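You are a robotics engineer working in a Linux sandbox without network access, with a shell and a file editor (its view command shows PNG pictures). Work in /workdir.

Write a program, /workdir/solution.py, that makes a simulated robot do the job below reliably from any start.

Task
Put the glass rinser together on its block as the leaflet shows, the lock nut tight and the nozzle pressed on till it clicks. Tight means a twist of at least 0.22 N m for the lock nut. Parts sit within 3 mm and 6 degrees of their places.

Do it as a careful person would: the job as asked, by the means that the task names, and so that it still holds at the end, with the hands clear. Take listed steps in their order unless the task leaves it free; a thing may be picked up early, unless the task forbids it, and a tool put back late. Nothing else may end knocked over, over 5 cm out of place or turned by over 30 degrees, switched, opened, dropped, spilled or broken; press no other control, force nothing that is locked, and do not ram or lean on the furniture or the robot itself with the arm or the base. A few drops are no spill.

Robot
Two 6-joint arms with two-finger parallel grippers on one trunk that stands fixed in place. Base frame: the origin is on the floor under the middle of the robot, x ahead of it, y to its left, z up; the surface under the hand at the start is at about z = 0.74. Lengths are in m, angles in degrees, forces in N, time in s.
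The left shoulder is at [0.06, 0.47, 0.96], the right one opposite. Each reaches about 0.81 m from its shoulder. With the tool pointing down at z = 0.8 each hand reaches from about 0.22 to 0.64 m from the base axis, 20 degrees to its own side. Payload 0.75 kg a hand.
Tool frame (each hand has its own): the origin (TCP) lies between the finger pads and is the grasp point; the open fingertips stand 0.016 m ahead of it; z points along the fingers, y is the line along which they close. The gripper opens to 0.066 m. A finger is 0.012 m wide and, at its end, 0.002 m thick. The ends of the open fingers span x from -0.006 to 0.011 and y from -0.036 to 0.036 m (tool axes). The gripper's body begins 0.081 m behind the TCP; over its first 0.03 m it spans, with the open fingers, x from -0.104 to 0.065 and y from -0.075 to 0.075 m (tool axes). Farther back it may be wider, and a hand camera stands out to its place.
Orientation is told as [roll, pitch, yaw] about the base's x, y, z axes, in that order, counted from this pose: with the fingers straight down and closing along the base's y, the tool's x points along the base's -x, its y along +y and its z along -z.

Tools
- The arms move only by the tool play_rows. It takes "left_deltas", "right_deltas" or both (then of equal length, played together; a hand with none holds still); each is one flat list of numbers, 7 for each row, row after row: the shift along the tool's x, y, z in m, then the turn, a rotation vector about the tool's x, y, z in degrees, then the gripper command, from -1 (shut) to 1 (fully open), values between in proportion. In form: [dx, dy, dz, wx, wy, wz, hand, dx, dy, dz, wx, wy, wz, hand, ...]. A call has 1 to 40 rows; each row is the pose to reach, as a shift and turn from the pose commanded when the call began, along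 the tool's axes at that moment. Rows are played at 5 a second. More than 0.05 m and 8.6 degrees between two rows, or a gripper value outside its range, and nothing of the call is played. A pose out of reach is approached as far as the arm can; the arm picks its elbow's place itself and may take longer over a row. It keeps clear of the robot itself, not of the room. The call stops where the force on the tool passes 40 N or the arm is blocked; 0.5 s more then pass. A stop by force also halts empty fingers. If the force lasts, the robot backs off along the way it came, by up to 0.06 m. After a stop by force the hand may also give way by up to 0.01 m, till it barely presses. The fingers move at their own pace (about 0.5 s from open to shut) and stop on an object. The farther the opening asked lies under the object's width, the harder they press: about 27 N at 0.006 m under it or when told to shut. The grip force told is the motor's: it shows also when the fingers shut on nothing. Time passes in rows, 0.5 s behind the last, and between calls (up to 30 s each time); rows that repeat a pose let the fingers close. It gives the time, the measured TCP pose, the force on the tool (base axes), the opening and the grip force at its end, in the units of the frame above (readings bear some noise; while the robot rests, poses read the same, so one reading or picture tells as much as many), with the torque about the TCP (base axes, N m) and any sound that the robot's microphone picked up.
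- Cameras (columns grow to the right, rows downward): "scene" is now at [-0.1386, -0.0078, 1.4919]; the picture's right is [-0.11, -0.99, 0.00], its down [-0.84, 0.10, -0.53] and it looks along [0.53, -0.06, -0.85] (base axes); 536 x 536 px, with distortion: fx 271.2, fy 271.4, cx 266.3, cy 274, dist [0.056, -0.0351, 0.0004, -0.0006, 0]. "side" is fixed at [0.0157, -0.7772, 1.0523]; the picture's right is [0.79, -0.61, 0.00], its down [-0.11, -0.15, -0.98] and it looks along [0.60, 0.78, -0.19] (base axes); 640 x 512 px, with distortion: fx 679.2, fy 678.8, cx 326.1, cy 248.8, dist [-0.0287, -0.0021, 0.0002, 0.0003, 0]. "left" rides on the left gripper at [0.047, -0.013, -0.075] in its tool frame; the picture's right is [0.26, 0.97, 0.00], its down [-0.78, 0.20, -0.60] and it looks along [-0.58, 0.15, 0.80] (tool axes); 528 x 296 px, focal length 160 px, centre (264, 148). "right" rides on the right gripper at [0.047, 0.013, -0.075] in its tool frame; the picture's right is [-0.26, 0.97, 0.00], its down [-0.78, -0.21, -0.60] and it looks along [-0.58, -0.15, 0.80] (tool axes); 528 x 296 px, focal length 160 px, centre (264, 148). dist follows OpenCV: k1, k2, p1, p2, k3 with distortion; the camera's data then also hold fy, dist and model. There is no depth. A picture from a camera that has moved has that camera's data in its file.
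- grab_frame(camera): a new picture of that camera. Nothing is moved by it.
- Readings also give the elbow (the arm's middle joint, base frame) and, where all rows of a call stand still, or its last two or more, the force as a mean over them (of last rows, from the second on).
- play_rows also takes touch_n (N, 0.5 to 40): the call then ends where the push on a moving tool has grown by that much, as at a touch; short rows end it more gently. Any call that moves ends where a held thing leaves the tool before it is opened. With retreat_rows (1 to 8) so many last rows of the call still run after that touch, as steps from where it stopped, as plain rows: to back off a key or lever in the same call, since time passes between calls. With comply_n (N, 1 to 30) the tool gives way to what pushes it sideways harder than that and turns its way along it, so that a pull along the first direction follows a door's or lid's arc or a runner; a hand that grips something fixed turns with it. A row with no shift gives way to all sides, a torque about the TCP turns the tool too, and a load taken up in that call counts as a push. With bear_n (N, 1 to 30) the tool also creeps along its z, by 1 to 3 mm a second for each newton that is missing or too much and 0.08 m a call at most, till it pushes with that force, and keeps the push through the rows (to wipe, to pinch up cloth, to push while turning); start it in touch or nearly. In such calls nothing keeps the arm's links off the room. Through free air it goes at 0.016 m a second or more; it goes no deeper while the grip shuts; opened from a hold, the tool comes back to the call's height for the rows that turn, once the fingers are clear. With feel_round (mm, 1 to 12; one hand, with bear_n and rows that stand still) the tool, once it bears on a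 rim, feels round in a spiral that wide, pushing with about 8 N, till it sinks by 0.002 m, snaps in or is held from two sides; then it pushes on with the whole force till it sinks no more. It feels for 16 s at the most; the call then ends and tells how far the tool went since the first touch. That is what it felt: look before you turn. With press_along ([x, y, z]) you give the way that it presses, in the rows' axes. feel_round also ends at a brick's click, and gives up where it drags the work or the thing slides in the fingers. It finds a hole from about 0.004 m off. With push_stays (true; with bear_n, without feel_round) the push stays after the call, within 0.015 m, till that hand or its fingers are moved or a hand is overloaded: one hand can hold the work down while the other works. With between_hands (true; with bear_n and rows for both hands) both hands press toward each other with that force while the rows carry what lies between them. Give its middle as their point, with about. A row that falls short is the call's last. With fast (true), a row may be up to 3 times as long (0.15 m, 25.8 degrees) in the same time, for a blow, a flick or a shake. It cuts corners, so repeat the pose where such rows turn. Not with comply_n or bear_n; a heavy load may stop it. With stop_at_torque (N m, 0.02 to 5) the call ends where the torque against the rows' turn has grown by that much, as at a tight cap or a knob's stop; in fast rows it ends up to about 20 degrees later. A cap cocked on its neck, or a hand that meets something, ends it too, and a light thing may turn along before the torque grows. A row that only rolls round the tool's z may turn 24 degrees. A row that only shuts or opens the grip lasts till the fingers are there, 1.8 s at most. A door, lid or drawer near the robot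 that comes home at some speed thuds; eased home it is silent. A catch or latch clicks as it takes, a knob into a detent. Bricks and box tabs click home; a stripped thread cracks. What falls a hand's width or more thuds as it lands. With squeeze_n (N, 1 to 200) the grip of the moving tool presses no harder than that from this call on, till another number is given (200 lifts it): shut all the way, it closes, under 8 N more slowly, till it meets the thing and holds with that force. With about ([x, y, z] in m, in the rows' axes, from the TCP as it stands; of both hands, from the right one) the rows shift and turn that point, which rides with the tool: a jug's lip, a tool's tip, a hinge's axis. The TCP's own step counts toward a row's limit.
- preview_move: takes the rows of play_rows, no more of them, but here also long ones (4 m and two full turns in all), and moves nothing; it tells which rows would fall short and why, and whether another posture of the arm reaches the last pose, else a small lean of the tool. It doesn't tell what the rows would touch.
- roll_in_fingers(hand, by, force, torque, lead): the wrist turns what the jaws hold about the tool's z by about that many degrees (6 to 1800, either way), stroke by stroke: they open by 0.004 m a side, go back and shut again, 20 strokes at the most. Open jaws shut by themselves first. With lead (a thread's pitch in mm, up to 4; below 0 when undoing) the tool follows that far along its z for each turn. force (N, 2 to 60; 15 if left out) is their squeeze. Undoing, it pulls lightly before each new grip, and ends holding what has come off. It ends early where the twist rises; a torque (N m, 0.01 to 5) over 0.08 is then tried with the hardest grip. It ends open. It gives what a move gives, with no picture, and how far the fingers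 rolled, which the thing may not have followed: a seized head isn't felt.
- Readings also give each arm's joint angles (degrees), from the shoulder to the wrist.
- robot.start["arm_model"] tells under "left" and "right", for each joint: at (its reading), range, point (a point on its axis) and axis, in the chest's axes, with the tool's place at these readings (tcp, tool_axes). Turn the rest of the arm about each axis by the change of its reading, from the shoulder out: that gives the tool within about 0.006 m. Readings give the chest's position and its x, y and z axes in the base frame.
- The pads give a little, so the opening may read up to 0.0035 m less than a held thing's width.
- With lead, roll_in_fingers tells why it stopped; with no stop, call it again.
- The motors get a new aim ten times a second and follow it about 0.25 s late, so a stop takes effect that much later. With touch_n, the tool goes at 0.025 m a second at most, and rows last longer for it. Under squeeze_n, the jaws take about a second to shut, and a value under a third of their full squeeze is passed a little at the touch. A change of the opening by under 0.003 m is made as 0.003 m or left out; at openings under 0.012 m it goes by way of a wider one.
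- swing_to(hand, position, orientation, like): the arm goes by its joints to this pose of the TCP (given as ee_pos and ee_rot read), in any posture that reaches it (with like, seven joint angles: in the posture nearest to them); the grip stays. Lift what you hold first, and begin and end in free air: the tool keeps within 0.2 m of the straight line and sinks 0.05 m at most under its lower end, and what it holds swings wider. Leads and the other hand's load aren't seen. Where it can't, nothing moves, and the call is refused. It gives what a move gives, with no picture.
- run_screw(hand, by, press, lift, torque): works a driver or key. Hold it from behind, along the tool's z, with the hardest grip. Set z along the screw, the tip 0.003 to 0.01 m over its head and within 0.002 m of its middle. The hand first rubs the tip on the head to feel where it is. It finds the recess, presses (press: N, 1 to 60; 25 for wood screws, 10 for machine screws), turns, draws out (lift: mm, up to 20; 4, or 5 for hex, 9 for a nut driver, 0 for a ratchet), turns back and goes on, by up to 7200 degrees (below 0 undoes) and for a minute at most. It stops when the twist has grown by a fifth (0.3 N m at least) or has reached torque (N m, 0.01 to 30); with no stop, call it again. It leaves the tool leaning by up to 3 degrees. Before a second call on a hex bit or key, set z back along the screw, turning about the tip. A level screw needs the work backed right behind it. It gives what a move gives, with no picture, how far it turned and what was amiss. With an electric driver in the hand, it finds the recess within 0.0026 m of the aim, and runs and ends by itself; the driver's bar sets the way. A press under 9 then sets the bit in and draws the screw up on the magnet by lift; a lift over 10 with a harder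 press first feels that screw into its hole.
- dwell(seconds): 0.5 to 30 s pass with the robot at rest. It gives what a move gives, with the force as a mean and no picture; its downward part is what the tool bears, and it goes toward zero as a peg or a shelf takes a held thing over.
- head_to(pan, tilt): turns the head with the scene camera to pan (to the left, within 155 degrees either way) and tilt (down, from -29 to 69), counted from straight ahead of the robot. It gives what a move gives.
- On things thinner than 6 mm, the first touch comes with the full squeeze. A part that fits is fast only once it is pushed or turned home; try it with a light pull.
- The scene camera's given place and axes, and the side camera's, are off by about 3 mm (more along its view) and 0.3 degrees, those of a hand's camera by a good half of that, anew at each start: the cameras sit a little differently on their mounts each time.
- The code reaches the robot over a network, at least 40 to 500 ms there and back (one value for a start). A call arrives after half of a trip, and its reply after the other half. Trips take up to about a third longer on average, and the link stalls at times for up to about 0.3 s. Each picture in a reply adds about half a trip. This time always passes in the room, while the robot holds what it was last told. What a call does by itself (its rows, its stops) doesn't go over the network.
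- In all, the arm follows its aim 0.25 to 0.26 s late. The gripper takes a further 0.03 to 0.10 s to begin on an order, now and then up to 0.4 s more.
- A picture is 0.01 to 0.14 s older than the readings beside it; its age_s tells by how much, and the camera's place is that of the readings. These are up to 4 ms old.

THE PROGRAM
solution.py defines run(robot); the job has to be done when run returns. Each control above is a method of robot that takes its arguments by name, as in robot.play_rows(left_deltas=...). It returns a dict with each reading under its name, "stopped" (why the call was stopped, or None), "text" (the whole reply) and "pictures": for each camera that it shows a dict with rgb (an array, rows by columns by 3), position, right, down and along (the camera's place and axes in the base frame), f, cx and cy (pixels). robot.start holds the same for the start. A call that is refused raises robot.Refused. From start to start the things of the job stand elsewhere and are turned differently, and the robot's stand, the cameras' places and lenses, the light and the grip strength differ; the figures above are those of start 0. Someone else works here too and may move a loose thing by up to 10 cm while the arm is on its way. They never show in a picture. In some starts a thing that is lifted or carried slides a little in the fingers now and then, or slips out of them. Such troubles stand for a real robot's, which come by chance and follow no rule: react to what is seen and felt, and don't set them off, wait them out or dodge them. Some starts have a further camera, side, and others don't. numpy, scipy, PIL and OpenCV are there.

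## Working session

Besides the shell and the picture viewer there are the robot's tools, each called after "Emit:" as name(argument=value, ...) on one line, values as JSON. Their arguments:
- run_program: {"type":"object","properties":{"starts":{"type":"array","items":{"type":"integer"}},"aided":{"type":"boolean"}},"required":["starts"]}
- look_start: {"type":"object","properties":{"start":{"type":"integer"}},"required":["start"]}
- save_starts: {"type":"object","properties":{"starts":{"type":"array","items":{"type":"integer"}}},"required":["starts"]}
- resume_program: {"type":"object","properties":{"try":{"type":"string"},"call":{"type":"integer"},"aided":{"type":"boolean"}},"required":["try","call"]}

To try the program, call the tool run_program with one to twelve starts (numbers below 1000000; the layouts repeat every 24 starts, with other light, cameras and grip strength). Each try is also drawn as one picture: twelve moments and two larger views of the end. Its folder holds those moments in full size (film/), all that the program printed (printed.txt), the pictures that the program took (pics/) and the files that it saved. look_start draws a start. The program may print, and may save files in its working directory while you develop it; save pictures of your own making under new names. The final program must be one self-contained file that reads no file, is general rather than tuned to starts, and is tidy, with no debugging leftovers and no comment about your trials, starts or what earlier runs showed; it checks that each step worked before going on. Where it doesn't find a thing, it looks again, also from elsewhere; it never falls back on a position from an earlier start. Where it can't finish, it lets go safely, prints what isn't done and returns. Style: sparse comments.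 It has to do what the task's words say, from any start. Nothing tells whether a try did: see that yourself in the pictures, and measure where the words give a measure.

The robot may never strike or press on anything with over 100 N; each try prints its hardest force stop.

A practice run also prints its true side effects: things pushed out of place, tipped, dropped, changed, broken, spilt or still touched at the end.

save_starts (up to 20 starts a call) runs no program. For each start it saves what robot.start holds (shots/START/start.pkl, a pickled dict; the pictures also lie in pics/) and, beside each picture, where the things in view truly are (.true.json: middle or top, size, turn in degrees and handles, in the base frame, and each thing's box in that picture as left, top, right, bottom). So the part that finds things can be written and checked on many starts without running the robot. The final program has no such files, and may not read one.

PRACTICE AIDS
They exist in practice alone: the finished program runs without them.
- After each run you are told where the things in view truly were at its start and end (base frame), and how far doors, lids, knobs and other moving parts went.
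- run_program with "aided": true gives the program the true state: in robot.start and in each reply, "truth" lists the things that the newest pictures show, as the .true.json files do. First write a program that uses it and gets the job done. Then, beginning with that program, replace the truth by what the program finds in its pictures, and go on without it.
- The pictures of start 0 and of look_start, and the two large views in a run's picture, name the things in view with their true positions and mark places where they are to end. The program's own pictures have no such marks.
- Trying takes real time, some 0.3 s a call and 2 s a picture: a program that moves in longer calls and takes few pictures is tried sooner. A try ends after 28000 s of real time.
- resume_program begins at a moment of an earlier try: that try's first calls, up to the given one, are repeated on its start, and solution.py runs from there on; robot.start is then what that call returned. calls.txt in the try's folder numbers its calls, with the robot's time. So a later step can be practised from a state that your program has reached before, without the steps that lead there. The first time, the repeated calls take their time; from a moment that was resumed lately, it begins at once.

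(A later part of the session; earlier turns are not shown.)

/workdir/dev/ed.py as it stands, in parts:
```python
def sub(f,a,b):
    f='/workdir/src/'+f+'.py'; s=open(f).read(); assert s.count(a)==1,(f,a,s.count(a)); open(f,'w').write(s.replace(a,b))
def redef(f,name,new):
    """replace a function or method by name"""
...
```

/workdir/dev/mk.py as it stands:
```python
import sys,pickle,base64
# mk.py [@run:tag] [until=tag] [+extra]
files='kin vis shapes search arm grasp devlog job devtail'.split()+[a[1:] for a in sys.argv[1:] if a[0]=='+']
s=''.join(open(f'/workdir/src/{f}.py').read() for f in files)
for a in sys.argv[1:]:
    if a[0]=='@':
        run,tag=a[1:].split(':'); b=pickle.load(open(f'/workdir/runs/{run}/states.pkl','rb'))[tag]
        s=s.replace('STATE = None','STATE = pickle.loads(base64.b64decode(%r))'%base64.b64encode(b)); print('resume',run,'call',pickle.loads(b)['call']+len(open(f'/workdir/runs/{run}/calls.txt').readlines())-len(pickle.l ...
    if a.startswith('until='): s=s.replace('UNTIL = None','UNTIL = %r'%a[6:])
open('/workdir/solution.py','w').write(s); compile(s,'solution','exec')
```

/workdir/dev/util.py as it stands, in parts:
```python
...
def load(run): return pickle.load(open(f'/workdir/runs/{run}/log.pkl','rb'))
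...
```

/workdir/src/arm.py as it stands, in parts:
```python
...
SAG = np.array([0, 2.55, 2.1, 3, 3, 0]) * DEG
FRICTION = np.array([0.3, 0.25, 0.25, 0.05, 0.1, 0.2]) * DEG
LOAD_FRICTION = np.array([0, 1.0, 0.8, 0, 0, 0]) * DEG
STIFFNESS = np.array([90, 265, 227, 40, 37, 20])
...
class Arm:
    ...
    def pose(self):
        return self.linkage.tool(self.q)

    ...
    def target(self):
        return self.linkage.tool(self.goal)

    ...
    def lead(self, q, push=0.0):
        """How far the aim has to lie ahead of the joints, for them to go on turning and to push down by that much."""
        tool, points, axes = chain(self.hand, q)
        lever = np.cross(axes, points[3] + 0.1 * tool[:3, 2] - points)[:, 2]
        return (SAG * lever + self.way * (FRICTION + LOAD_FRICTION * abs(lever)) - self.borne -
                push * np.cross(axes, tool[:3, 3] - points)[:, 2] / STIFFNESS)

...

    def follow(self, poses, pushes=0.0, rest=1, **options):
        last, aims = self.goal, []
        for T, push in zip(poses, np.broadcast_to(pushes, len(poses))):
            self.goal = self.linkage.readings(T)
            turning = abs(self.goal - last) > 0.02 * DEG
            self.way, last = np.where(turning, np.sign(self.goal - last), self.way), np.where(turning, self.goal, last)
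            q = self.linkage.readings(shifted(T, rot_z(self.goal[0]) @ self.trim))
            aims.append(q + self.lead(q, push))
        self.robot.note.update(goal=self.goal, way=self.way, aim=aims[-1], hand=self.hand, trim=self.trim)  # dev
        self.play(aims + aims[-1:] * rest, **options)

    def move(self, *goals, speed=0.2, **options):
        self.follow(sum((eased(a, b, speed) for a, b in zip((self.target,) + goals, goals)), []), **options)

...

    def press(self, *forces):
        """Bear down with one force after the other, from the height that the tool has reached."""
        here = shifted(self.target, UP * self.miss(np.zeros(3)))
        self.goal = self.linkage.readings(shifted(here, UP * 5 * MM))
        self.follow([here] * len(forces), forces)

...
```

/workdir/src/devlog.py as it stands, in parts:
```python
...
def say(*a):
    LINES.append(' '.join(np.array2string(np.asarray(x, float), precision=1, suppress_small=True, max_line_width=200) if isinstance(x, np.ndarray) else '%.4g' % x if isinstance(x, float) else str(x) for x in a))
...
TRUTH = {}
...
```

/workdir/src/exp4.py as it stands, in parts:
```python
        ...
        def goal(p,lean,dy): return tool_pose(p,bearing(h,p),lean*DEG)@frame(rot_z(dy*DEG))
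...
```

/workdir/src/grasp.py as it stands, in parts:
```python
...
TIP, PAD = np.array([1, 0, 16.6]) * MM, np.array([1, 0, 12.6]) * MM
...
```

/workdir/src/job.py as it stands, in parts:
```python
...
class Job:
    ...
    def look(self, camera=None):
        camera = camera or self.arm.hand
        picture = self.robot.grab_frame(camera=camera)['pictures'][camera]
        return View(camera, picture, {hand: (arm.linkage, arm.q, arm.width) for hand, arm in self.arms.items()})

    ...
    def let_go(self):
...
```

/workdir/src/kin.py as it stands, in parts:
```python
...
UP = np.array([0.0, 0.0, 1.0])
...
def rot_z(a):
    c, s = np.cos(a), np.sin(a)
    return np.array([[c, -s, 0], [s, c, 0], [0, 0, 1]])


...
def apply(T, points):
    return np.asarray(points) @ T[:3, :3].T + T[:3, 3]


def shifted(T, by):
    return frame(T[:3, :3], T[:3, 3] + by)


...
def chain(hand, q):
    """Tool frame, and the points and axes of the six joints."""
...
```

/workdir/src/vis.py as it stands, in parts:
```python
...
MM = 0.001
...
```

```bash
cd /workdir/dev; cat > click.py <<'E'
from util import *
for run in sys.argv[1:]:
    T={}; out=[]; snap=''
    for i,(n,k,r,note) in enumerate(load(run)):
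        for t in r.get('truth',[]): T[t['name']]=t
        if 'right_ee_pos' in r: last=r; snap='SNAP' if 'heard' in r.get('text','') else ''
        if n=='play_rows' and note.get('tag')=='click':
            c=lambda n:np.round(np.array(T[n]['centre'])*1e3).astype(int); b=c('valve body'); h=lambda n:(c(n)[2]+sum(T[n]['foot_top_z'])*500)/2
            out.append('%d F%.0f,%.0f,%.0f n%d,%d t%d r%.1f p%.1f t%d s%.0f boot%.0f t%d star%.1f t%d %s'%(i,*last['right_contact_force'],*(c('spray nozzle')-b)[:2],T['spray nozzle']['tilt'],h('spray nozzle')-h('plunger')-29,h('plunger')-827,T['plunger']['tilt'],h('valve spring')-791,h('rubber boot')-827,T['rubber boot']['tilt'],h('press star')-840,T['press star']['tilt'],snap))
            if snap: break
    print(run); print('\n'.join(out[:10]))
E
python3 click.py 028_start73 028_start75 028_start77 028_start79 028_start81 028_start82 026_start60
```

```text
028_start73
505 F4,6,6 n0,0 t2 r5.8 p-1.0 t1 s-0 boot-1 t4 star-0.8 t1 
507 F1,0,7 n-1,-1 t2 r5.2 p-1.0 t1 s-0 boot-1 t4 star-1.0 t1 
509 F-0,-2,11 n-1,0 t2 r4.5 p-0.2 t1 s0 boot-1 t5 star-0.8 t1 
511 F-4,-6,8 n-2,-1 t1 r0.5 p-0.2 t3 s-0 boot0 t5 star-0.8 t3 SNAP
028_start75
529 F4,6,8 n-2,2 t2 r5.2 p-0.2 t3 s-0 boot0 t2 star-0.2 t3 
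531 F3,5,10 n-2,2 t2 r5.0 p-0.2 t3 s-0 boot0 t3 star-0.8 t3 
533 F0,1,7 n-3,0 t2 r5.0 p-0.8 t3 s-1 boot-3 t3 star-0.8 t3 
535 F1,2,9 n-3,1 t2 r4.5 p-2.2 t3 s-2 boot-3 t3 star-2.8 t3 
537 F0,1,6 n-3,-1 t2 r4.8 p-8.0 t3 s-8 boot-3 t2 star-3.8 t2 
539 F-3,-4,14 n-2,0 t0 r4.2 p-8.2 t2 s-8 boot-3 t0 star-4.0 t0 
541 F-1,-3,15 n-2,0 t0 r4.2 p-8.2 t2 s-8 boot-3 t0 star-4.0 t0 
543 F-3,-4,2 n-1,0 t0 r4.8 p-7.8 t2 s-7 boot-3 t0 star-4.0 t0 
544 F0,1,-5 n0,1 t1 r4.2 p19.0 t1 s-0 boot-3 t0 star18.8 t1 
558 F1,3,3 n-2,0 t2 r6.5 p-0.2 t1 s0 boot-3 t0 star-0.8 t1 
028_start77
551 F1,1,6 n0,1 t3 r6.5 p-0.8 t2 s-0 boot0 t0 star-0.8 t2 
553 F2,5,8 n0,1 t3 r5.8 p-1.0 t1 s-1 boot0 t0 star-1.0 t1 
555 F-1,-0,7 n0,0 t3 r5.0 p-1.0 t1 s-1 boot0 t0 star-1.0 t1 
557 F-0,-1,9 n0,-1 t2 r4.2 p-1.0 t1 s-1 boot0 t0 star-1.0 t1 
559 F-1,-3,9 n-1,-1 t3 r2.8 p-0.8 t2 s-0 boot0 t0 star-0.8 t2 
561 F1,1,14 n-1,-1 t3 r0.2 p-3.0 t2 s-3 boot-1 t0 star-3.0 t2 
563 F0,1,7 n-1,0 t3 r0.2 p-2.2 t1 s-2 boot-1 t0 star-2.2 t1 
564 F-0,1,-3 n1,2 t4 r0.8 p25.0 t2 s0 boot-0 t1 star25.0 t3 
028_start79
665 F-1,-2,5 n-1,0 t2 r6.2 p-1.0 t0 s-0 boot-3 t0 star-0.8 t0 
667 F-1,-2,8 n-1,0 t2 r6.0 p-1.0 t1 s-0 boot-3 t0 star-1.0 t1 
669 F-2,-3,8 n-2,1 t2 r5.0 p-1.2 t2 s-0 boot-3 t1 star-1.2 t2 
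671 F-3,-2,10 n-2,1 t2 r4.8 p-4.0 t2 s-0 boot-3 t1 star-4.0 t1 
673 F-1,-1,12 n-2,1 t1 r5.0 p-9.2 t3 s-0 boot-3 t0 star-4.8 t0 
675 F-1,-3,15 n-2,1 t0 r4.8 p-8.8 t2 s-0 boot-3 t0 star-4.0 t0 
677 F-2,-4,2 n-1,1 t1 r5.0 p-8.8 t2 s-0 boot-3 t0 star-4.0 t0 
678 F-0,0,-3 n0,2 t1 r5.0 p15.8 t1 s-0 boot-3 t0 star15.8 t1 
688 F-0,-1,4 n1,0 t3 r6.0 p-0.8 t2 s-0 boot-3 t0 star-0.8 t2 
690 F-0,-2,6 n0,0 t3 r5.8 p-0.8 t1 s-0 boot-3 t0 star-0.8 t1 
028_start81
494 F1,0,6 n0,0 t3 r5.2 p-0.2 t1 s0 boot0 t4 star0.0 t1 
496 F3,4,8 n-1,1 t4 r5.0 p-1.0 t2 s-1 boot-1 t3 star-1.0 t1 
498 F-2,-5,8 n-2,-1 t3 r4.8 p-1.0 t2 s-1 boot-1 t5 star-0.8 t2 
500 F-1,-4,9 n-2,-1 t4 r3.5 p-0.2 t3 s-0 boot-1 t5 star-0.8 t3 
502 F-1,-3,10 n-3,-1 t4 r0.0 p-1.0 t3 s-1 boot-3 t3 star-1.0 t4 SNAP
028_start82
534 F-3,-6,4 n-2,-1 t3 r7.0 p-0.8 t2 s-0 boot0 t0 star-0.8 t2 
536 F-2,-2,5 n-1,0 t3 r6.5 p-0.8 t1 s-0 boot0 t0 star-0.8 t1 
538 F-3,-4,7 n-2,0 t2 r4.8 p-0.8 t2 s-1 boot0 t0 star-0.8 t2 
540 F2,3,8 n-1,2 t3 r4.2 p-0.2 t3 s-0 boot0 t0 star-0.2 t3 
542 F-1,-1,12 n-2,1 t2 r4.2 p-5.2 t3 s-5 boot0 t0 star-1.2 t0 
544 F-1,-3,4 n-1,2 t2 r4.5 p-5.2 t3 s-5 boot0 t0 star-1.0 t0 
545 F-0,-0,-3 n-1,2 t2 r4.5 p18.2 t3 s-0 boot0 t0 star18.2 t3 
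581 F-1,-2,0 n2,3 t2 r3.2 p0.8 t4 s-0 boot0 t0 star1.0 t4 
583 F-4,-7,7 n1,3 t2 r3.0 p-0.2 t4 s-0 boot0 t0 star0.0 t4 
585 F-2,-2,6 n1,3 t3 r1.8 p-2.8 t4 s-2 boot-1 t1 star-2.0 t1 
026_start60
250 F0,-2,4 n-1,0 t1 r6.5 p-0.8 t2 s0 boot0 t4 star-0.8 t2 
252 F2,-2,6 n-2,0 t1 r6.5 p-0.8 t2 s-0 boot-0 t4 star-0.8 t2 
254 F3,3,8 n-2,1 t1 r5.8 p-1.0 t2 s-1 boot-0 t4 star-1.0 t2 
256 F2,2,13 n-2,1 t2 r4.5 p-0.8 t2 s-0 boot-0 t5 star-0.8 t2 
258 F1,0,9 n-3,-1 t2 r0.5 p-0.8 t4 s-0 boot-1 t6 star-0.8 t3 SNAP
```

```bash
cd /workdir/src; cat ../dev/ed.py; python3 - <<'E'
exec(open('../dev/ed.py').read())
redef('arm.py','lead','''    def lead(self, q, push=(0, 0, 0)):
        """How far the aim has to lie ahead of the joints, for them to go on turning and to push with that force."""
        tool, points, axes = chain(self.hand, q)
        lever = np.cross(axes, points[3] + 0.1 * tool[:3, 2] - points)[:, 2]
        return (SAG * lever + self.way * (FRICTION + LOAD_FRICTION * abs(lever)) - self.borne +
                np.cross(axes, tool[:3, 3] - points) @ push / STIFFNESS)
''')
sub('arm.py','def follow(self, poses, pushes=0.0, rest=1','def follow(self, poses, pushes=(0, 0, 0), rest=1')
sub('arm.py','np.broadcast_to(pushes, len(poses))','np.broadcast_to(pushes, (len(poses), 3))')
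sub('arm.py','def press(self, *forces):','def press(self, *forces, aside=0):')
sub('arm.py','self.follow([here] * len(forces), forces)','self.follow([here] * len(forces), aside - np.outer(forces, UP))')
E
cat > exp19.py <<'E'

def rep(s,what):
    a=s.arm; s.look(); c=lambda n:np.array(TRUTH[n]['centre'])*1e3; h=lambda n:(c(n)[2]+sum(TRUTH[n]['foot_top_z'])*500)/2; b=c('nut')
    say(what,'F',np.array(a.reply['right_contact_force']),'tip',(apply(a.pose,TIP)-s.axis)*1e3,'n',(c('nozzle')-b)[:2],'%.1f t%d boot%.0f star%.1f t%d'%(h('nozzle')-856,TRUTH['nozzle']['tilt'],h('boot')-827,h('star')-840,TRUTH['star']['tilt']),c('block')[:2],'SNAP' if a.snapped else '')
def _go(s):
    a=s.arm; foot=s.held.pose[:3,3]; side=rot_z(a.goal[0])[:,1]; say('side',side,'tool y',a.target[:3,1])
    a.press(0,0,aside=side*2)
    for f in range(2,17,2):
        a.press(f,f,aside=side*4); rep(s,'press %d'%f)
        if a.snapped: break
    for lat in (0,2,-2,-4):
        a.press(5,0,-3,-3); a.press(-2,-2,aside=side*lat); rep(s,'eased %d'%lat)
        for f in (6,10,14,18):
            a.press(f,f,aside=side*lat); rep(s,'  %d'%f)
    raise SystemExit
Job.mount=lambda s,name:_go(s)
E
python3 ../dev/mk.py @028_start75:click +exp19
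```

```text
def sub(f,a,b):
    f='/workdir/src/'+f+'.py'; s=open(f).read(); assert s.count(a)==1,(f,a,s.count(a)); open(f,'w').write(s.replace(a,b))
def redef(f,name,new):
    """replace a function or method by name"""
    import re
    f='/workdir/src/'+f+'.py'; L=open(f).read().split('\n'); i=[k for k,l in enumerate(L) if re.match(r'\s*def %s\('%name,l)]; assert len(i)==1,(name,i); i=i[0]
    ind=len(L[i])-len(L[i].lstrip()); j=i+1
    while j<len(L) and (not L[j].strip() or len(L[j])-len(L[j].lstrip())>ind): j+=1
    while not L[j-1].strip(): j-=1
    if not new:
        while j<len(L)-1 and not L[j].strip(): j+=1
    open(f,'w').write('\n'.join(L[:i]+(new.strip('\n').split('\n') if new else [])+L[j:]))
resume 028_start75 call 528Traceback (most recent call last):
  File "<stdin>", line 2, in <module>
  File "<string>", line 6, in redef
FileNotFoundError: [Errno 2] No such file or directory: '/workdir/src/arm.py.py'
```

Emit:
resume_program(try="028_start75", call=528, aided=true)

```text
start 75: the program ran to its end; ended at 1115 s after 0 calls; force stops 0; side effects: gr nozzle is still touched; gr boot does not stay where it was left; picture: runs/034_start75/film.png
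truly, at the start (base frame, m): holding block middle [0.462, 0.035, 0.76], turned -87.0 degrees; valve body middle [0.629, 0.265, 0.769], turned 142.0 degrees; valve ball middle [0.44, 0.286, 0.75], turned 61.0 degrees; valve spring middle [0.613, 0.202, 0.753], turned -159.0 degrees; plunger middle [0.61, 0.367, 0.771], turned 166.0 degrees; rubber seal middle [0.538, 0.257, 0.755], turned -90.0 degrees; drip dish middle [0.601, -0.216, 0.754], turned -87.0 degrees; fibre washer middle [0.538, 0.179, 0.754], turned -90.0 degrees; rubber boot middle [0.449, 0.419, 0.748], turned -179.0 degrees; press star middle [0.476, -0.13, 0.76], turned -87.0 degrees; lock nut middle [0.616, 0.423, 0.746], turned 20.0 degrees; spray nozzle middle [0.472, -0.242, 0.756], turned -87.0 degrees; parts tray middle [0.544, -0.178, 0.751], turned -87.0 degrees; parts tray middle [0.538, 0.255, 0.748], turned -90.0 degrees
truly, at the end (base frame, m): holding block middle [0.343, 0.007, 0.76], turned -81.0 degrees; drip dish middle [0.342, 0.007, 0.81], turned -37.0 degrees; fibre washer middle [0.342, 0.007, 0.805], turned -66.0 degrees; rubber boot middle [0.343, 0.008, 0.827], turned 129.0 degrees; press star middle [0.34, 0.006, 0.84], turned -146.0 degrees; lock nut middle [0.343, 0.007, 0.813], turned -58.0 degrees; spray nozzle middle [0.343, 0.008, 0.862], turned -58.0 degrees; parts tray middle [0.544, -0.178, 0.751], turned -87.0 degrees; parts tray middle [0.538, 0.255, 0.748], turned -90.0 degrees
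CRASH
```

```bash
cd /workdir; grep -v settle runs/034_start75/dev.txt | head -40
```

```text
STATE nozzle 0 t 1115
side [-0.9  0.5  0. ] tool y [-0.9  0.5 -0. ]
Traceback (most recent call last):
  File "solution.py", line 1605, in run
    _run(robot)
    ~~~~^^^^^^^
  File "solution.py", line 1557, in run
    job.attempt(*todo[0][1:])
    ~~~~~~~~~~~^^^^^^^^^^^^^^
  File "solution.py", line 1527, in attempt
    return step(*arguments)
  File "solution.py", line 1624, in <lambda>
    Job.mount=lambda s,name:_go(s)
                            ~~~^^^
  File "solution.py", line 1615, in _go
    a.press(0,0,aside=side*2)
    ~~~~~~~^^^^^^^^^^^^^^^^^^
TypeError: Arm.press() got an unexpected keyword argument 'aside'

wall 0 sim 1114.7
```

```bash
cd /workdir/src; python3 - <<'E'
exec(open('../dev/ed.py').read())
redef('arm','lead','''    def lead(self, q, push=(0, 0, 0)):
        """How far the aim has to lie ahead of the joints, for them to go on turning and to push with that force."""
        tool, points, axes = chain(self.hand, q)
        lever = np.cross(axes, points[3] + 0.1 * tool[:3, 2] - points)[:, 2]
        return (SAG * lever + self.way * (FRICTION + LOAD_FRICTION * abs(lever)) - self.borne +
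                np.cross(axes, tool[:3, 3] - points) @ push / STIFFNESS)
''')
sub('arm','def follow(self, poses, pushes=0.0, rest=1','def follow(self, poses, pushes=(0, 0, 0), rest=1')
sub('arm','np.broadcast_to(pushes, len(poses))','np.broadcast_to(pushes, (len(poses), 3))')
sub('arm','def press(self, *forces):','def press(self, *forces, aside=0):')
sub('arm','self.follow([here] * len(forces), forces)','self.follow([here] * len(forces), aside - np.outer(forces, UP))')
E
python3 ../dev/mk.py @028_start75:click +exp19
```

```text
resume 028_start75 call 528
```

Emit:
resume_program(try="028_start75", call=528, aided=true)

```text
start 75: the program ran to its end; ended at 1169 s after 61 calls; force stops 0; side effects: gr star is still touched; gr nozzle is still touched; picture: runs/035_start75/film.png
truly, at the start (base frame, m): holding block middle [0.462, 0.035, 0.76], turned -87.0 degrees; valve body middle [0.629, 0.265, 0.769], turned 142.0 degrees; valve ball middle [0.44, 0.286, 0.75], turned 61.0 degrees; valve spring middle [0.613, 0.202, 0.753], turned -159.0 degrees; plunger middle [0.61, 0.367, 0.771], turned 166.0 degrees; rubber seal middle [0.538, 0.257, 0.755], turned -90.0 degrees; drip dish middle [0.601, -0.216, 0.754], turned -87.0 degrees; fibre washer middle [0.538, 0.179, 0.754], turned -90.0 degrees; rubber boot middle [0.449, 0.419, 0.748], turned -179.0 degrees; press star middle [0.476, -0.13, 0.76], turned -87.0 degrees; lock nut middle [0.616, 0.423, 0.746], turned 20.0 degrees; spray nozzle middle [0.472, -0.242, 0.756], turned -87.0 degrees; parts tray middle [0.544, -0.178, 0.751], turned -87.0 degrees; parts tray middle [0.538, 0.255, 0.748], turned -90.0 degrees
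truly, at the end (base frame, m): holding block middle [0.343, 0.007, 0.76], turned -81.0 degrees; drip dish middle [0.342, 0.007, 0.81], turned -34.0 degrees; fibre washer middle [0.342, 0.007, 0.805], turned -63.0 degrees; rubber boot middle [0.343, 0.007, 0.823], turned 126.0 degrees; press star middle [0.339, 0.005, 0.834], turned -145.0 degrees; lock nut middle [0.343, 0.007, 0.813], turned -54.0 degrees; spray nozzle middle [0.342, 0.007, 0.85], turned -54.0 degrees; parts tray middle [0.544, -0.178, 0.751], turned -87.0 degrees; parts tray middle [0.538, 0.255, 0.748], turned -90.0 degrees
```

```bash
cd /workdir; grep -v settle runs/035_start75/dev.txt | head -40
```

```text
STATE nozzle 0 t 1115
side [-0.9  0.5  0. ] tool y [-0.9  0.5 -0. ]
press 2 F [ 0.7 -3.   5.5] tip [ -4.9   2.8 115. ] n [-5.  2.] 5.2 t2 boot1 star-0.8 t8 [343.   7.] 
press 4 F [3.8 1.9 8.2] tip [ -5.4   3.4 114.9] n [-5.  3.] 5.2 t2 boot1 star-0.2 t8 [343.   7.] 
press 6 F [3.2 0.3 9.6] tip [ -5.8   3.5 114.6] n [-5.  3.] 4.8 t2 boot1 star-0.8 t9 [343.   7.] 
press 8 F [3.1 1.  8.4] tip [ -6.6   3.8 113.2] n [-6.  3.] 3.2 t2 boot0 star-2.0 t9 [343.   7.] 
press 10 F [3.3 0.  8.9] tip [ -7.3   2.9 109.7] n [-5.  2.] 0.0 t1 boot-1 star-3.0 t9 [343.   7.] 
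press 12 F [ 1.9 -1.2 11.6] tip [ -7.3   2.8 105.5] n [-4.  1.] -4.2 t2 boot-3 star-5.0 t5 [343.   7.] 
press 14 F [ 1.8 -4.6 14.3] tip [ -6.8   2.6 102.5] n [-5.  1.] -5.0 t3 boot-3 star-5.2 t4 [343.   7.] 
press 16 F [ 5.8  1.9 17.3] tip [ -6.    2.7 100.5] n [-4.  1.] -5.0 t3 boot-3 star-6.0 t4 [343.   7.] 
eased 0 F [-0.5 -3.6  1.6] tip [ -1.4   1.1 101.7] n [-3.  1.] -3.8 t1 boot-3 star-4.0 t1 [343.   7.] 
  6 F [2.4 2.  7.9] tip [ -1.4   1.  101.6] n [-3.  0.] -3.8 t1 boot-3 star-4.0 t1 [343.   7.] 
  10 F [ 0.7 -1.2 12.9] tip [ -1.1   0.6 101.2] n [-2.  1.] -4.0 t0 boot-3 star-4.2 t0 [343.   7.] 
  14 F [ 1.1  1.4 17.1] tip [ -1.2   0.7 100.4] n [-2.  1.] -3.8 t1 boot-3 star-4.2 t1 [343.   7.] 
  18 F [ 1.8  1.  19. ] tip [ -1.2   0.7 100.2] n [-2.  1.] -4.0 t0 boot-3 star-4.2 t0 [343.   7.] 
eased 2 F [3.6 3.2 7.6] tip [-1.5  1.5 99.9] n [-2.  1.] -4.2 t1 boot-3 star-4.8 t1 [343.   7.] 
  6 F [2.  0.5 7.4] tip [-2.1  0.9 99.2] n [-2.  0.] -5.0 t1 boot-4 star-5.0 t1 [343.   7.] 
  10 F [ 2.2  0.6 11.5] tip [-2.1  0.8 98.2] n [-2.  0.] -5.8 t1 boot-4 star-6.0 t1 [343.   7.] 
  14 F [-0.4 -3.2 15.8] tip [-2.   0.8 97.9] n [-2.  0.] -6.0 t1 boot-4 star-6.2 t0 [343.   7.] 
  18 F [ 2.1 -2.3 20.1] tip [-1.9  0.7 97.8] n [-2.  0.] -6.0 t1 boot-4 star-6.2 t1 [343.   7.] 
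eased -2 F [-2.3 -0.7  4.1] tip [-1.5  0.9 99.1] n [-2.  0.] -4.8 t1 boot-4 star-5.0 t0 [343.   7.] 
  6 F [-1.3 -0.1  7.7] tip [-1.5  0.4 98.7] n [-2.  1.] -5.2 t1 boot-4 star-5.8 t0 [343.   7.] 
  10 F [-3.4 -2.1 12.3] tip [-1.4  0.2 98.3] n [-2.  1.] -5.8 t1 boot-4 star-6.0 t0 [343.   7.] 
  14 F [-1.5  0.2 15.6] tip [-1.4  0.3 98. ] n [-2.  1.] -6.0 t1 boot-4 star-6.2 t0 [343.   7.] 
  18 F [ 1.5  4.6 19.5] tip [-1.3  0.3 97.9] n [-1.  0.] -6.2 t1 boot-4 star-6.2 t1 [343.   7.] 
eased -4 F [1.2 6.9 5.9] tip [-0.2  0.2 99.1] n [-1.  0.] -4.8 t1 boot-4 star-5.2 t1 [343.   7.] 
  6 F [-0.4  5.8  9.4] tip [-0.5 -0.2 98.3] n [-2.  0.] -5.2 t1 boot-4 star-5.8 t0 [343.   7.] 
  10 F [-1.1  3.1 12.9] tip [-0.4 -0.3 98.1] n [-2.  0.] -5.8 t1 boot-4 star-6.0 t0 [343.   7.] 
  14 F [-3.1 -0.4 16.1] tip [-0.4 -0.6 97.8] n [-2.  0.] -5.8 t1 boot-4 star-6.2 t0 [343.   7.] 
  18 F [-2.8  1.9 20.9] tip [-0.3 -0.7 97.7] n [-1.  0.] -6.2 t1 boot-4 star-6.2 t1 [343.   7.] 
wall 187 sim 1168.2
```

```bash
cd /workdir/src; cat > exp20.py <<'E'

def rep(s,what):
    a=s.arm; s.look(); c=lambda n:np.array(TRUTH[n]['centre'])*1e3; h=lambda n:(c(n)[2]+sum(TRUTH[n]['foot_top_z'])*500)/2; b=c('nut')
    say(what,'F',np.array(a.reply['right_contact_force']),'tip',(apply(a.pose,TIP)-s.axis)*1e3,'n',(c('nozzle')-b)[:2],'%.1f t%d boot%.0f star%.1f t%d'%(h('nozzle')-856,TRUTH['nozzle']['tilt'],h('boot')-827,h('star')-840,TRUTH['star']['tilt']),'SNAP' if a.snapped else '')
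    if a.snapped: raise SystemExit
def _go(s):
    a=s.arm; foot=s.held.pose[:3,3]
    T=shifted(a.target,UP*(.844-apply(a.target,foot)[2]))
    a.press(2,4,6,6); rep(s,'set')
    for up,f in ((6,8),(6,12),(12,8),(12,12),(17,12),(17,12),(17,16)):
        a.move(shifted(T,UP*up*MM),speed=.03); rep(s,'up')
        a.follow([T],-UP*f); rep(s,'hit %d %d'%(up,f))
    a.move(shifted(T,UP*6*MM),speed=.03); rep(s,'up')
    raise SystemExit
Job.mount=lambda s,name:_go(s)
E
python3 ../dev/mk.py @028_start75:click +exp20
```

```text
resume 028_start75 call 528
```

Emit:
resume_program(try="028_start75", call=528, aided=true)

```text
start 75: the program ran to its end; ended at 1123 s after 10 calls; force stops 0; side effects: gr nozzle is still touched; picture: runs/036_start75/film.png
truly, at the start (base frame, m): holding block middle [0.462, 0.035, 0.76], turned -87.0 degrees; valve body middle [0.629, 0.265, 0.769], turned 142.0 degrees; valve ball middle [0.44, 0.286, 0.75], turned 61.0 degrees; valve spring middle [0.613, 0.202, 0.753], turned -159.0 degrees; plunger middle [0.61, 0.367, 0.771], turned 166.0 degrees; rubber seal middle [0.538, 0.257, 0.755], turned -90.0 degrees; drip dish middle [0.601, -0.216, 0.754], turned -87.0 degrees; fibre washer middle [0.538, 0.179, 0.754], turned -90.0 degrees; rubber boot middle [0.449, 0.419, 0.748], turned -179.0 degrees; press star middle [0.476, -0.13, 0.76], turned -87.0 degrees; lock nut middle [0.616, 0.423, 0.746], turned 20.0 degrees; spray nozzle middle [0.472, -0.242, 0.756], turned -87.0 degrees; parts tray middle [0.544, -0.178, 0.751], turned -87.0 degrees; parts tray middle [0.538, 0.255, 0.748], turned -90.0 degrees
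truly, at the end (base frame, m): holding block middle [0.343, 0.007, 0.76], turned -81.0 degrees; drip dish middle [0.342, 0.007, 0.81], turned -37.0 degrees; fibre washer middle [0.342, 0.007, 0.805], turned -66.0 degrees; rubber boot middle [0.342, 0.007, 0.824], turned 122.0 degrees; press star middle [0.338, 0.005, 0.836], turned -147.0 degrees; lock nut middle [0.343, 0.007, 0.813], turned -57.0 degrees; spray nozzle middle [0.34, 0.007, 0.852], turned -57.0 degrees; parts tray middle [0.544, -0.178, 0.751], turned -87.0 degrees; parts tray middle [0.538, 0.255, 0.748], turned -90.0 degrees
```

```bash
cd /workdir; grep -v settle runs/036_start75/dev.txt | head -40
```

```text
STATE nozzle 0 t 1115
set F [-1.2 -2.2  7.7] tip [ -1.7  -0.7 113.7] n [-3.  0.] 3.8 t2 boot-1 star-1.0 t3 
up F [-0.9 -1.1  3.5] tip [ -1.9  -0.5 113.9] n [-3.  0.] 4.2 t2 boot-3 star-0.8 t3 
hit 6 8 F [-0.5 -1.7  7.8] tip [ -2.    0.1 107.6] n [-3.  0.] -3.8 t2 boot-3 star-3.8 t2 
up F [-0.2 -1.5 -3.3] tip [ -0.7   1.3 114.4] n [-2.  2.] 4.8 t2 boot-3 star0.8 t2 
   ! 9 heard: snap
hit 6 12 F [ 1.   0.2 12.5] tip [ -1.6  -0.4 105.7] n [-3.  0.] -3.8 t2 boot-3 star-4.0 t2 SNAP
wall 23 sim 1122.7
```

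```bash
cd /workdir/src; cat > exp20.py <<'E'

def rep(s,what):
    a=s.arm; s.look(); c=lambda n:np.array(TRUTH[n]['centre'])*1e3; h=lambda n:(c(n)[2]+sum(TRUTH[n]['foot_top_z'])*500)/2; b=c('nut')
    say(what,'F',np.array(a.reply['right_contact_force']),'tip',(apply(a.pose,TIP)-s.axis)*1e3,'n',(c('nozzle')-b)[:2],'%.1f t%d boot%.0f star%.1f t%d p%.1f'%(h('nozzle')-856,TRUTH['nozzle']['tilt'],h('boot')-827,h('star')-840,TRUTH['star']['tilt'],h('plunger')-827),'SNAP' if a.snapped else '')
def _go(s):
    a=s.arm; foot=s.held.pose[:3,3]
    T=shifted(a.target,UP*(.844-apply(a.target,foot)[2]))
    a.press(2,2); rep(s,'set')
    for f in (12,14,16,18):
        a.follow([T],-UP*f); rep(s,'hit %d'%f)
        if a.snapped: break
        a.move(shifted(T,UP*6*MM),speed=.03); rep(s,'up')
    a.move(T); rep(s,'eased'); s.let_go(); rep(s,'off')
    raise SystemExit
Job.mount=lambda s,name:_go(s)
E
python3 ../dev/mk.py @028_start75:click +exp20
```

```text
resume 028_start75 call 528
```

Emit:
resume_program(try="028_start75", call=528, aided=true)

```text
start 75: the program ran to its end; ended at 1123 s after 9 calls; force stops 0; side effects: none; picture: runs/037_start75/film.png
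truly, at the start (base frame, m): holding block middle [0.462, 0.035, 0.76], turned -87.0 degrees; valve body middle [0.629, 0.265, 0.769], turned 142.0 degrees; valve ball middle [0.44, 0.286, 0.75], turned 61.0 degrees; valve spring middle [0.613, 0.202, 0.753], turned -159.0 degrees; plunger middle [0.61, 0.367, 0.771], turned 166.0 degrees; rubber seal middle [0.538, 0.257, 0.755], turned -90.0 degrees; drip dish middle [0.601, -0.216, 0.754], turned -87.0 degrees; fibre washer middle [0.538, 0.179, 0.754], turned -90.0 degrees; rubber boot middle [0.449, 0.419, 0.748], turned -179.0 degrees; press star middle [0.476, -0.13, 0.76], turned -87.0 degrees; lock nut middle [0.616, 0.423, 0.746], turned 20.0 degrees; spray nozzle middle [0.472, -0.242, 0.756], turned -87.0 degrees; parts tray middle [0.544, -0.178, 0.751], turned -87.0 degrees; parts tray middle [0.538, 0.255, 0.748], turned -90.0 degrees
truly, at the end (base frame, m): holding block middle [0.343, 0.007, 0.76], turned -81.0 degrees; drip dish middle [0.342, 0.007, 0.81], turned -37.0 degrees; fibre washer middle [0.342, 0.008, 0.805], turned -66.0 degrees; rubber boot middle [0.342, 0.007, 0.824], turned 123.0 degrees; press star middle [0.339, 0.007, 0.84], turned -146.0 degrees; lock nut middle [0.343, 0.007, 0.813], turned -58.0 degrees; spray nozzle middle [0.341, 0.009, 0.856], turned -58.0 degrees; parts tray middle [0.544, -0.178, 0.751], turned -87.0 degrees; parts tray middle [0.538, 0.255, 0.748], turned -90.0 degrees
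```

```bash
cd /workdir; grep -v settle runs/037_start75/dev.txt | head -40; cd src; python3 ../dev/mk.py @028_start82:click +exp20
```

```text
STATE nozzle 0 t 1115
set F [0.4 0.6 5.6] tip [ -0.8   1.5 114.7] n [-3.  1.] 4.8 t2 boot-3 star-0.8 t3 p-0.2 
   ! 3 heard: snap
hit 12 F [ 1.3  1.1 13.9] tip [ -1.6  -0.1 106.1] n [-3.  0.] -3.8 t2 boot-3 star-4.0 t2 p-0.2 SNAP
eased F [0.7 1.2 7.1] tip [ -1.2   0.3 106.7] n [-2.  1.] -2.8 t2 boot-3 star-3.2 t2 p-0.2 SNAP
off F [ 0.8  0.  -3.8] tip [ -1.6   0.6 139.5] n [-2.  2.] -0.2 t2 boot-3 star-0.2 t2 p-0.2 SNAP
wall 21 sim 1123.0
resume 028_start82 call 533
```

Emit:
resume_program(try="028_start82", call=533, aided=true)

```text
start 82: the program ran to its end; ended at 1163 s after 9 calls; force stops 0; side effects: none; picture: runs/038_start82/film.png
truly, at the start (base frame, m): holding block middle [0.489, 0.084, 0.76], turned -92.0 degrees; valve body middle [0.431, 0.257, 0.769], turned -171.0 degrees; valve ball middle [0.413, 0.333, 0.75], turned -90.0 degrees; valve spring middle [0.479, 0.352, 0.753], turned -136.0 degrees; plunger middle [0.466, 0.438, 0.767], turned -138.0 degrees; rubber seal middle [0.538, 0.307, 0.755], turned -90.0 degrees; drip dish middle [0.593, -0.165, 0.754], turned -90.0 degrees; fibre washer middle [0.538, 0.229, 0.754], turned -90.0 degrees; rubber boot middle [0.606, 0.311, 0.752], turned -24.0 degrees; press star middle [0.472, -0.073, 0.76], turned -90.0 degrees; lock nut middle [0.568, 0.406, 0.75], turned 163.0 degrees; spray nozzle middle [0.463, -0.185, 0.756], turned -90.0 degrees; parts tray middle [0.538, 0.305, 0.748], turned -90.0 degrees; parts tray middle [0.538, -0.125, 0.751], turned -90.0 degrees
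truly, at the end (base frame, m): holding block middle [0.344, 0.011, 0.76], turned -88.0 degrees; valve body middle [0.344, 0.011, 0.791], turned 149.0 degrees; valve ball middle [0.344, 0.011, 0.776], turned -131.0 degrees; valve spring middle [0.345, 0.011, 0.791], turned 178.0 degrees; plunger middle [0.344, 0.01, 0.827], turned 161.0 degrees; rubber seal middle [0.345, 0.01, 0.798], turned -153.0 degrees; drip dish middle [0.344, 0.011, 0.81], turned -33.0 degrees; fibre washer middle [0.344, 0.011, 0.805], turned -65.0 degrees; rubber boot middle [0.344, 0.011, 0.827], turned -60.0 degrees; press star middle [0.345, 0.007, 0.84], turned -51.0 degrees; lock nut middle [0.344, 0.011, 0.813], turned 0.0 degrees; spray nozzle middle [0.344, 0.01, 0.857], turned -53.0 degrees; parts tray middle [0.538, -0.125, 0.751], turned -90.0 degrees; parts tray middle [0.537, 0.305, 0.748], turned -90.0 degrees
```

```bash
cd /workdir; grep -v settle runs/038_start82/dev.txt | head -40; sed -n '/STATE body /,/STATE ball/p' runs/028_start83/dev.txt | grep -v 'stack block' | cut -c1-150 | head -64
```

```text
STATE nozzle 0 t 1154
set F [-1.9 -1.8  4.1] tip [ -1.3  -2.6 114.5] n [-1. -1.] 6.8 t3 boot0 star-1.0 t1 p-0.8 
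   ! 3 heard: snap
hit 12 F [ 2.   1.8 12.3] tip [ -2.5  -1.9 101.5] n [-2.  1.] -1.2 t3 boot-1 star-2.8 t2 p-2.8 SNAP
eased F [-1.3 -1.7  4. ] tip [ -2.7  -1.8 102. ] n [-2.  0.] -1.0 t3 boot-1 star-1.8 t2 p-2.0 SNAP
off F [ 0.3 -1.5 -3.3] tip [ -2.2  -0.4 135.1] n [ 0. -1.] 0.8 t2 boot0 star-0.2 t2 p-0.2 SNAP
wall 28 sim 1162.5
STATE body 51 t 159.9
  found body at [643 174 769] err [-0.9  1.3 -0.4] tilt 0/0 yawerr -0 74,54 30,39L 30,35L
  hold cost 6.06 clear, slant, lean, q5, opening, pad 21.27 20 20 1.515 37 [-0. -0. 37.]
  over body 0.667 at [643 174 769] err [-1.3  1.  -0.4] tilt 0/0 yawerr -0
    settle [-3.  -0.1 -3.3] trim [1.5 0.1 1.5]
    settle [ 1.  -0.8  0. ] trim [1.  0.5 1.5]
    settle [0.8 0.2 2.5] trim [0.6 0.4 0.3]
  at body 0.6939 at [643 174 769] err [-1.2  1.6 -0.4] tilt 0/0 yawerr 1
  grip 24.3 23.4
  in hand [-0.8 -0.   1.8  0.3  1.2  0. ] 0.6742 at [641 174 789] err [-0.5  1.1 -1.8] tilt 2/1 yawerr -0
STATE body_held 71 t 215.4
  in hand [ 0.3  0.  -0.5 -0.1 -0.4  0. ] 0.6565 at [343   0 835] err [-0.4  0.6  1.5] tilt 0/1 yawerr 0
  in hand [-0.   0.   0.2 -0.   0.3  0. ] 0.6327 at [343   0 813] err [-0.5  0.8  1.6] tilt 0/0 yawerr -0
  base shift 0.5833 [-0.   0.1]
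    settle [-1.1  0.  -1. ] trim [1.1 0.4 0.7]
    settle [-0.8  0.7 -1.5] trim [1.5 0.  1.5]
    settle [-0.1 -0.6 -0.2] trim [1.5 0.3 1.6]
    settle [-1.   0.6 -0.8] trim [2.1 0.  2. ]
    settle [ 1.  -0.9 -0.3] trim [1.6 0.5 2.1]
    settle [ 0.4 -0.1  1.1] trim [1.4 0.5 1.5]
  in hand [ 0.  -0.  -0.1 -0.1  0.4 -0. ] 0.6917 at [344   0 803] err [-0.1 -0.1  1.4] tilt 0/0 yawerr -0
  down 4 short 3.449 [ 0.6 -0.9  3.4] [-1.1, 0.6, 6.1]
MISHAP the body catches on the block
STATE body_held+ 85 t 239.1
  in hand [-0.   0.  -0.   0.1  0.3  0. ] 0.6917 at [343   1 835] err [0.1 0.4 1.1] tilt 1/0 yawerr 0
  in hand [-0.1  0.   0.1  0.1  0.2  0. ] 0.7078 at [343   0 813] err [-0.8  0.4  1.2] tilt 0/1 yawerr 0
  base shift 0.6471 [-0.1  0.3]
    settle [-0.8 -1.2 -1.1] trim [0.4 0.6 0.5]
    settle [-1.3  0.8 -1.6] trim [1.  0.2 1.3]
    settle [ 0.5  1.2 -1. ] trim [ 0.8 -0.4  1.8]
    settle [-0.4 -1.4  0.4] trim [1.  0.3 1.6]
    settle [-1.   0.6 -1.1] trim [1.5 0.  2.2]
    settle [-1.3  0.2  0.1] trim [ 2.2 -0.1  2.1]
    settle [-1.5  0.  -2.3] trim [ 2.9 -0.1  3.3]
    settle [1.  0.9 0.5] trim [ 2.5 -0.6  3. ]
    settle [-0.6 -1.6  0.8] trim [2.8 0.2 2.6]
    settle [ 1.8 -0.   1.7] trim [1.9 0.2 1.8]
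  in hand [ 0.  -0.1  0.1 -0.3  1.5  0. ] 0.693 at [344  -1 804] err [0.1 0.3 1.3] tilt 2/0 yawerr 0
  down 4 short 4.337 [ 0.9 -1.7  4.4] [-1.4, 2.5, 7.4]
MISHAP the body catches on the block
STATE body_held++ 103 t 267.1
  in hand [ 0.   0.  -0.   0.  -0.3  0. ] 0.6983 at [344   2 835] err [0.3 0.  0.5] tilt 0/1 yawerr -0
  in hand [-0.   0.   0.   0.   0.3  0. ] 0.6909 at [343   2 813] err [0.  0.1 0.7] tilt 0/1 yawerr -0
  base shift 0.5665 [0.2 0.1]
    settle [-1.8  0.2 -1.5] trim [ 0.9 -0.1  0.8]
    settle [-1.7 -0.7 -0.7] trim [1.7 0.3 1.1]
    settle [-1.  -0.3 -1.6] trim [2.2 0.4 1.9]
    settle [-0.4  0.1 -0.3] trim [2.4 0.3 2. ]
  in hand [ 0.2 -0.  -0.2 -0.2  1.9 -0. ] 0.6556 at [344  -1 804] err [-0.1  0.4  1.4] tilt 2/1 yawerr -0
  down 4 short 4.378 [ 0.8 -2.   4.3] [-0.1, 1.6, 5.2]
MISHAP the body catches on the block
STATE body_held+++ 115 t 284.6
  in hand [-0.1  0.  -0.   0.1  0.2 -0. ] 0.6764 at [343   0 835] err [0.1 0.4 0.7] tilt 0/1 yawerr -0
  in hand [ 0.1  0.  -0.2  0.1 -0.  -0. ] 0.6781 at [343   0 813] err [-0.5  0.1  0.9] tilt 0/1 yawerr -0
  base shift 0.5714 [0.1 0.2]
    settle [-0.1 -1.1 -1.2] trim [0.1 0.6 0.6]
    settle [-1.9  1.7 -1.4] trim [ 1.  -0.3  1.3]
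    settle [-0.6 -0.7 -0.6] trim [1.3 0.1 1.6]
    settle [-1.8 -0.2 -1.6] trim [2.2 0.1 2.4]
    settle [ 1.4 -0.2  0.8] trim [1.5 0.3 2. ]
    settle [ 0.  -1.4  0.5] trim [1.5 1.  1.7]
    settle [0.7 0.3 0.2] trim [1.2 0.8 1.6]
  in hand [ 0.2 -0.  -0.3 -0.  -0.2 -0. ] 0.647 at [345  -2 805] err [-0.3  0.6  1.1] tilt 1/1 yawerr 0
  down 4 short 5.135 [ 1.4 -2.1  5. ] [0.3, 1.3, 6.6]
```

```bash
cd /workdir; cat > dev/downs.py <<'E'
import re,glob,sys,numpy as np
num=lambda s:[float(x) for x in re.findall(r'-?\d+\.?\d*(?:e-?\d+)?',s)]
rows={}
for f in sorted(glob.glob('/workdir/runs/%s_*/dev.txt'%sys.argv[1])):
    part=None;first=True
    for l in open(f):
        if l.startswith('STATE'): part=l.split()[1].rstrip('+').replace('_held',''); first=True; n=0
        if l.startswith('    settle'): last=num(l.split('trim')[0]); n+=1
        if l.startswith('  down') and first:
            first=False; v=num(l); b=np.radians(59 if part in('dish','star','nozzle') else -59); r=v[2]*np.cos(b)+v[3]*np.sin(b); t=-v[2]*np.sin(b)+v[3]*np.cos(b)
            rows.setdefault(part,[]).append((v[1],last[0],last[1],r,t,n))
for p,R in rows.items():
    R=np.array(R); c=R[:,0]>3
    print(p,len(R),'settles %.1f'%R[:,5].mean(),'in: short %.1f+-%.1f'%(R[~c,0].mean(),R[~c,0].std()),'miss',R[~c,3:5].mean(0).round(1),R[~c,3:5].std(0).round(1),'caught',c.sum(),' '.join('(%.1f,%.1f>%.1f,%.1f)'%tuple(r[1:5]) for r in R[c][:12]))
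E
python3 dev/downs.py 028
```

```text
body 20 settles 7.2 in: short 1.0+-1.2 miss [ 0.2 -0.1] [0.4 0.3] caught 7 (0.4,0.5>0.5,0.2) (-0.1,-0.6>1.4,-0.5) (0.4,-0.1>1.1,0.1) (1.8,-0.0>1.9,-0.1) (-0.4,0.1>2.1,-0.3) (0.7,0.3>2.5,0.1) (-0.2,0.1>2.3,-0.0)
ball 11 settles 5.2 in: short 0.4+-0.6 miss [-0.1 -0.4] [0.4 0.5] caught 0 
spring 13 settles 5.5 in: short -0.1+-1.6 miss [-0.1 -0.3] [0.5 0.4] caught 3 (0.1,-0.4>2.0,-0.2) (1.5,0.3>2.0,0.3) (-0.1,0.6>2.3,0.1)
plunger 9 settles 6.3 in: short 1.0+-0.8 miss [ 0.6 -0.1] [0.5 0.4] caught 0 
seal 9 settles 4.7 in: short 0.8+-0.8 miss [ 0.4 -0.7] [0.4 1. ] caught 0 
dish 9 settles 4.3 in: short 0.6+-1.1 miss [ 0.5 -0.2] [0.5 0.4] caught 0 
washer 9 settles 5.1 in: short 0.7+-1.5 miss [ 0.2 -0.2] [0.3 0.3] caught 0 
nut 9 settles 4.7 in: short 2.5+-0.3 miss [-0.1  0. ] [0.5 0.4] caught 0 
boot 9 settles 8.9 in: short 0.4+-1.2 miss [-0.   0.1] [0.5 0.5] caught 0 
star 9 settles 8.0 in: short -0.3+-1.9 miss [-0.1 -0.4] [0.4 0.5] caught 0 
nozzle 34 settles 4.0 in: short 1.3+-1.4 miss [ 0.8 -0.1] [0.8 0.3] caught 20 (0.2,0.2>1.6,0.6) (0.4,0.0>2.6,0.9) (0.3,0.4>2.0,-0.3) (0.3,-0.1>1.7,0.2) (0.3,0.2>2.1,-0.2) (-0.2,0.1>1.3,0.3) (0.4,-0.2>1.9,-0.2) (-0.0,-0.2>1.6,-0.1) (-0.2,-0.3>1.2,-0.2) (0.5,-0.2>2.2,-0.1) (-0.0,-0.4>1.3,-0.2) (0.5,0.3>2.0,-0.1)
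```

```bash
cd /workdir; for s in 83 72 77 82; do echo == $s; sed -n '/STATE body /,/STATE ball/p' runs/028_start$s/dev.txt | grep  -B1 'down\|stack block' | grep -v '^--\|settle\|STATE' | sed 's/in hand \[[^]]*\]//' | cut -c1-110 | head -9; done; grep -B3 'STATE body ' runs/028_start83/dev.txt | cut -c1-150
```

```text
== 83
  stack block 0.7909 at [343   1 760] err [ 0.4 -0.3 -0.3] tilt 0/0 yawerr 1
   0.6917 at [344   0 803] err [-0.1 -0.1  1.4] tilt 0/0 yawerr -0
  down 4 short 3.449 [ 0.6 -0.9  3.4] [-1.1, 0.6, 6.1]
   0.693 at [344  -1 804] err [0.1 0.3 1.3] tilt 2/0 yawerr 0
  down 4 short 4.337 [ 0.9 -1.7  4.4] [-1.4, 2.5, 7.4]
   0.6556 at [344  -1 804] err [-0.1  0.4  1.4] tilt 2/1 yawerr -0
  down 4 short 4.378 [ 0.8 -2.   4.3] [-0.1, 1.6, 5.2]
   0.647 at [345  -2 805] err [-0.3  0.6  1.1] tilt 1/1 yawerr 0
  down 4 short 5.135 [ 1.4 -2.1  5. ] [0.3, 1.3, 6.6]
== 72
  stack block 0.8407 at [345   5 760] err [-1.5 -2.3  0.7] tilt 0/0 yawerr 0
   0.7449 at [345   5 803] err [-1.  -2.5  0.8] tilt 1/1 yawerr -5
  down 4 short 2.764 [ 0.3 -0.2  2.6] [-1.8, 5.0, 5.2]
   0.7206 at [345   5 803] err [-0.7 -2.6  0.8] tilt 1/1 yawerr -5
  down 10 short 8.819 [ 0.8 -0.5  8.7] [-5.5, 8.8, 6.7]
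   0.7006 at [345   5 804] err [-1.  -2.7  1. ] tilt 0/0 yawerr -5
  down 4 short 3.99 [ 0.4 -0.3  3.8] [0.5, 0.4, 2.3]
   0.7166 at [345   5 799] err [-1.1 -2.8  1.4] tilt 0/1 yawerr -5
  down 4 short -0.5522 [ 0.4 -0.6 -0.6] [0.2, -0.3, 0.9]
== 77
  stack block 0.8494 at [348  10 760] err [-1.8  0.1  0.5] tilt 0/0 yawerr 2
   0.6781 at [348  11 803] err [-1.5 -0.9  0.8] tilt 2/1 yawerr 4
  down 4 short 2.842 [0.2 0.2 2.4] [-0.7, 0.8, 4.4]
   0.6848 at [349  10 803] err [-1.7 -0.9  0.7] tilt 2/3 yawerr 5
  down 10 short 8.703 [ 1.3 -1.7  8.6] [-3.8, 7.7, 6.7]
   0.6838 at [348  10 800] err [-1.7 -0.1  1.8] tilt 0/1 yawerr 5
  down 4 short 0.77 [-0.  -0.3  0.7] [0.5, -0.5, 1.4]
   0.7114 at [348  10 794] err [-1.2 -0.4  1.6] tilt 0/1 yawerr 5
  down 10 short 0.6047 [ 0.6 -0.5  0.7] [-4.4, 6.1, -0.4]
== 82
  stack block 0.7782 at [345  10 760] err [ 0.4 -0.8  1. ] tilt 0/0 yawerr 0
   0.5703 at [345   9 804] err [ 1.1 -1.6  0.8] tilt 1/1 yawerr 1
  down 4 short 3.828 [ 0.3 -1.5  4. ] [0.7, 0.0, 2.6]
   0.5992 at [344  11 799] err [ 1.7 -2.1  1.2] tilt 1/1 yawerr 1
  down 4 short -0.8176 [-0.2  0.  -0.7] [-1.1, 1.1, 0.5]
   0.6083 at [345  11 797] err [ 0.7 -2.1  0.8] tilt 0/1 yawerr 0
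  down 10 short 2.821 [ 0.3 -0.2  2.7] [-4.5, 7.1, 1.4]
  SEATED? body [77.  69.3 64.2 45.1 36.9 28.3] high 1.905 at [345  10 791] err [ 0.2 -0.6  1.9] tilt 0/0 yawer
  stack block 0.7457 at [345  10 760] err [ 0.4 -0.6  1. ] tilt 0/0 yawerr 0
STATE bring_the_block_within_reach 34 t 74.1
  found block at [513 -10 760] err [ 0.1  0.8 -0. ] tilt 0/0 yawerr 0 75,72
  found block at [343   1 760] err [ 0.9 -0.2 -0.3] tilt 0/0 yawerr 1 65,72
STATE body 51 t 159.9
```

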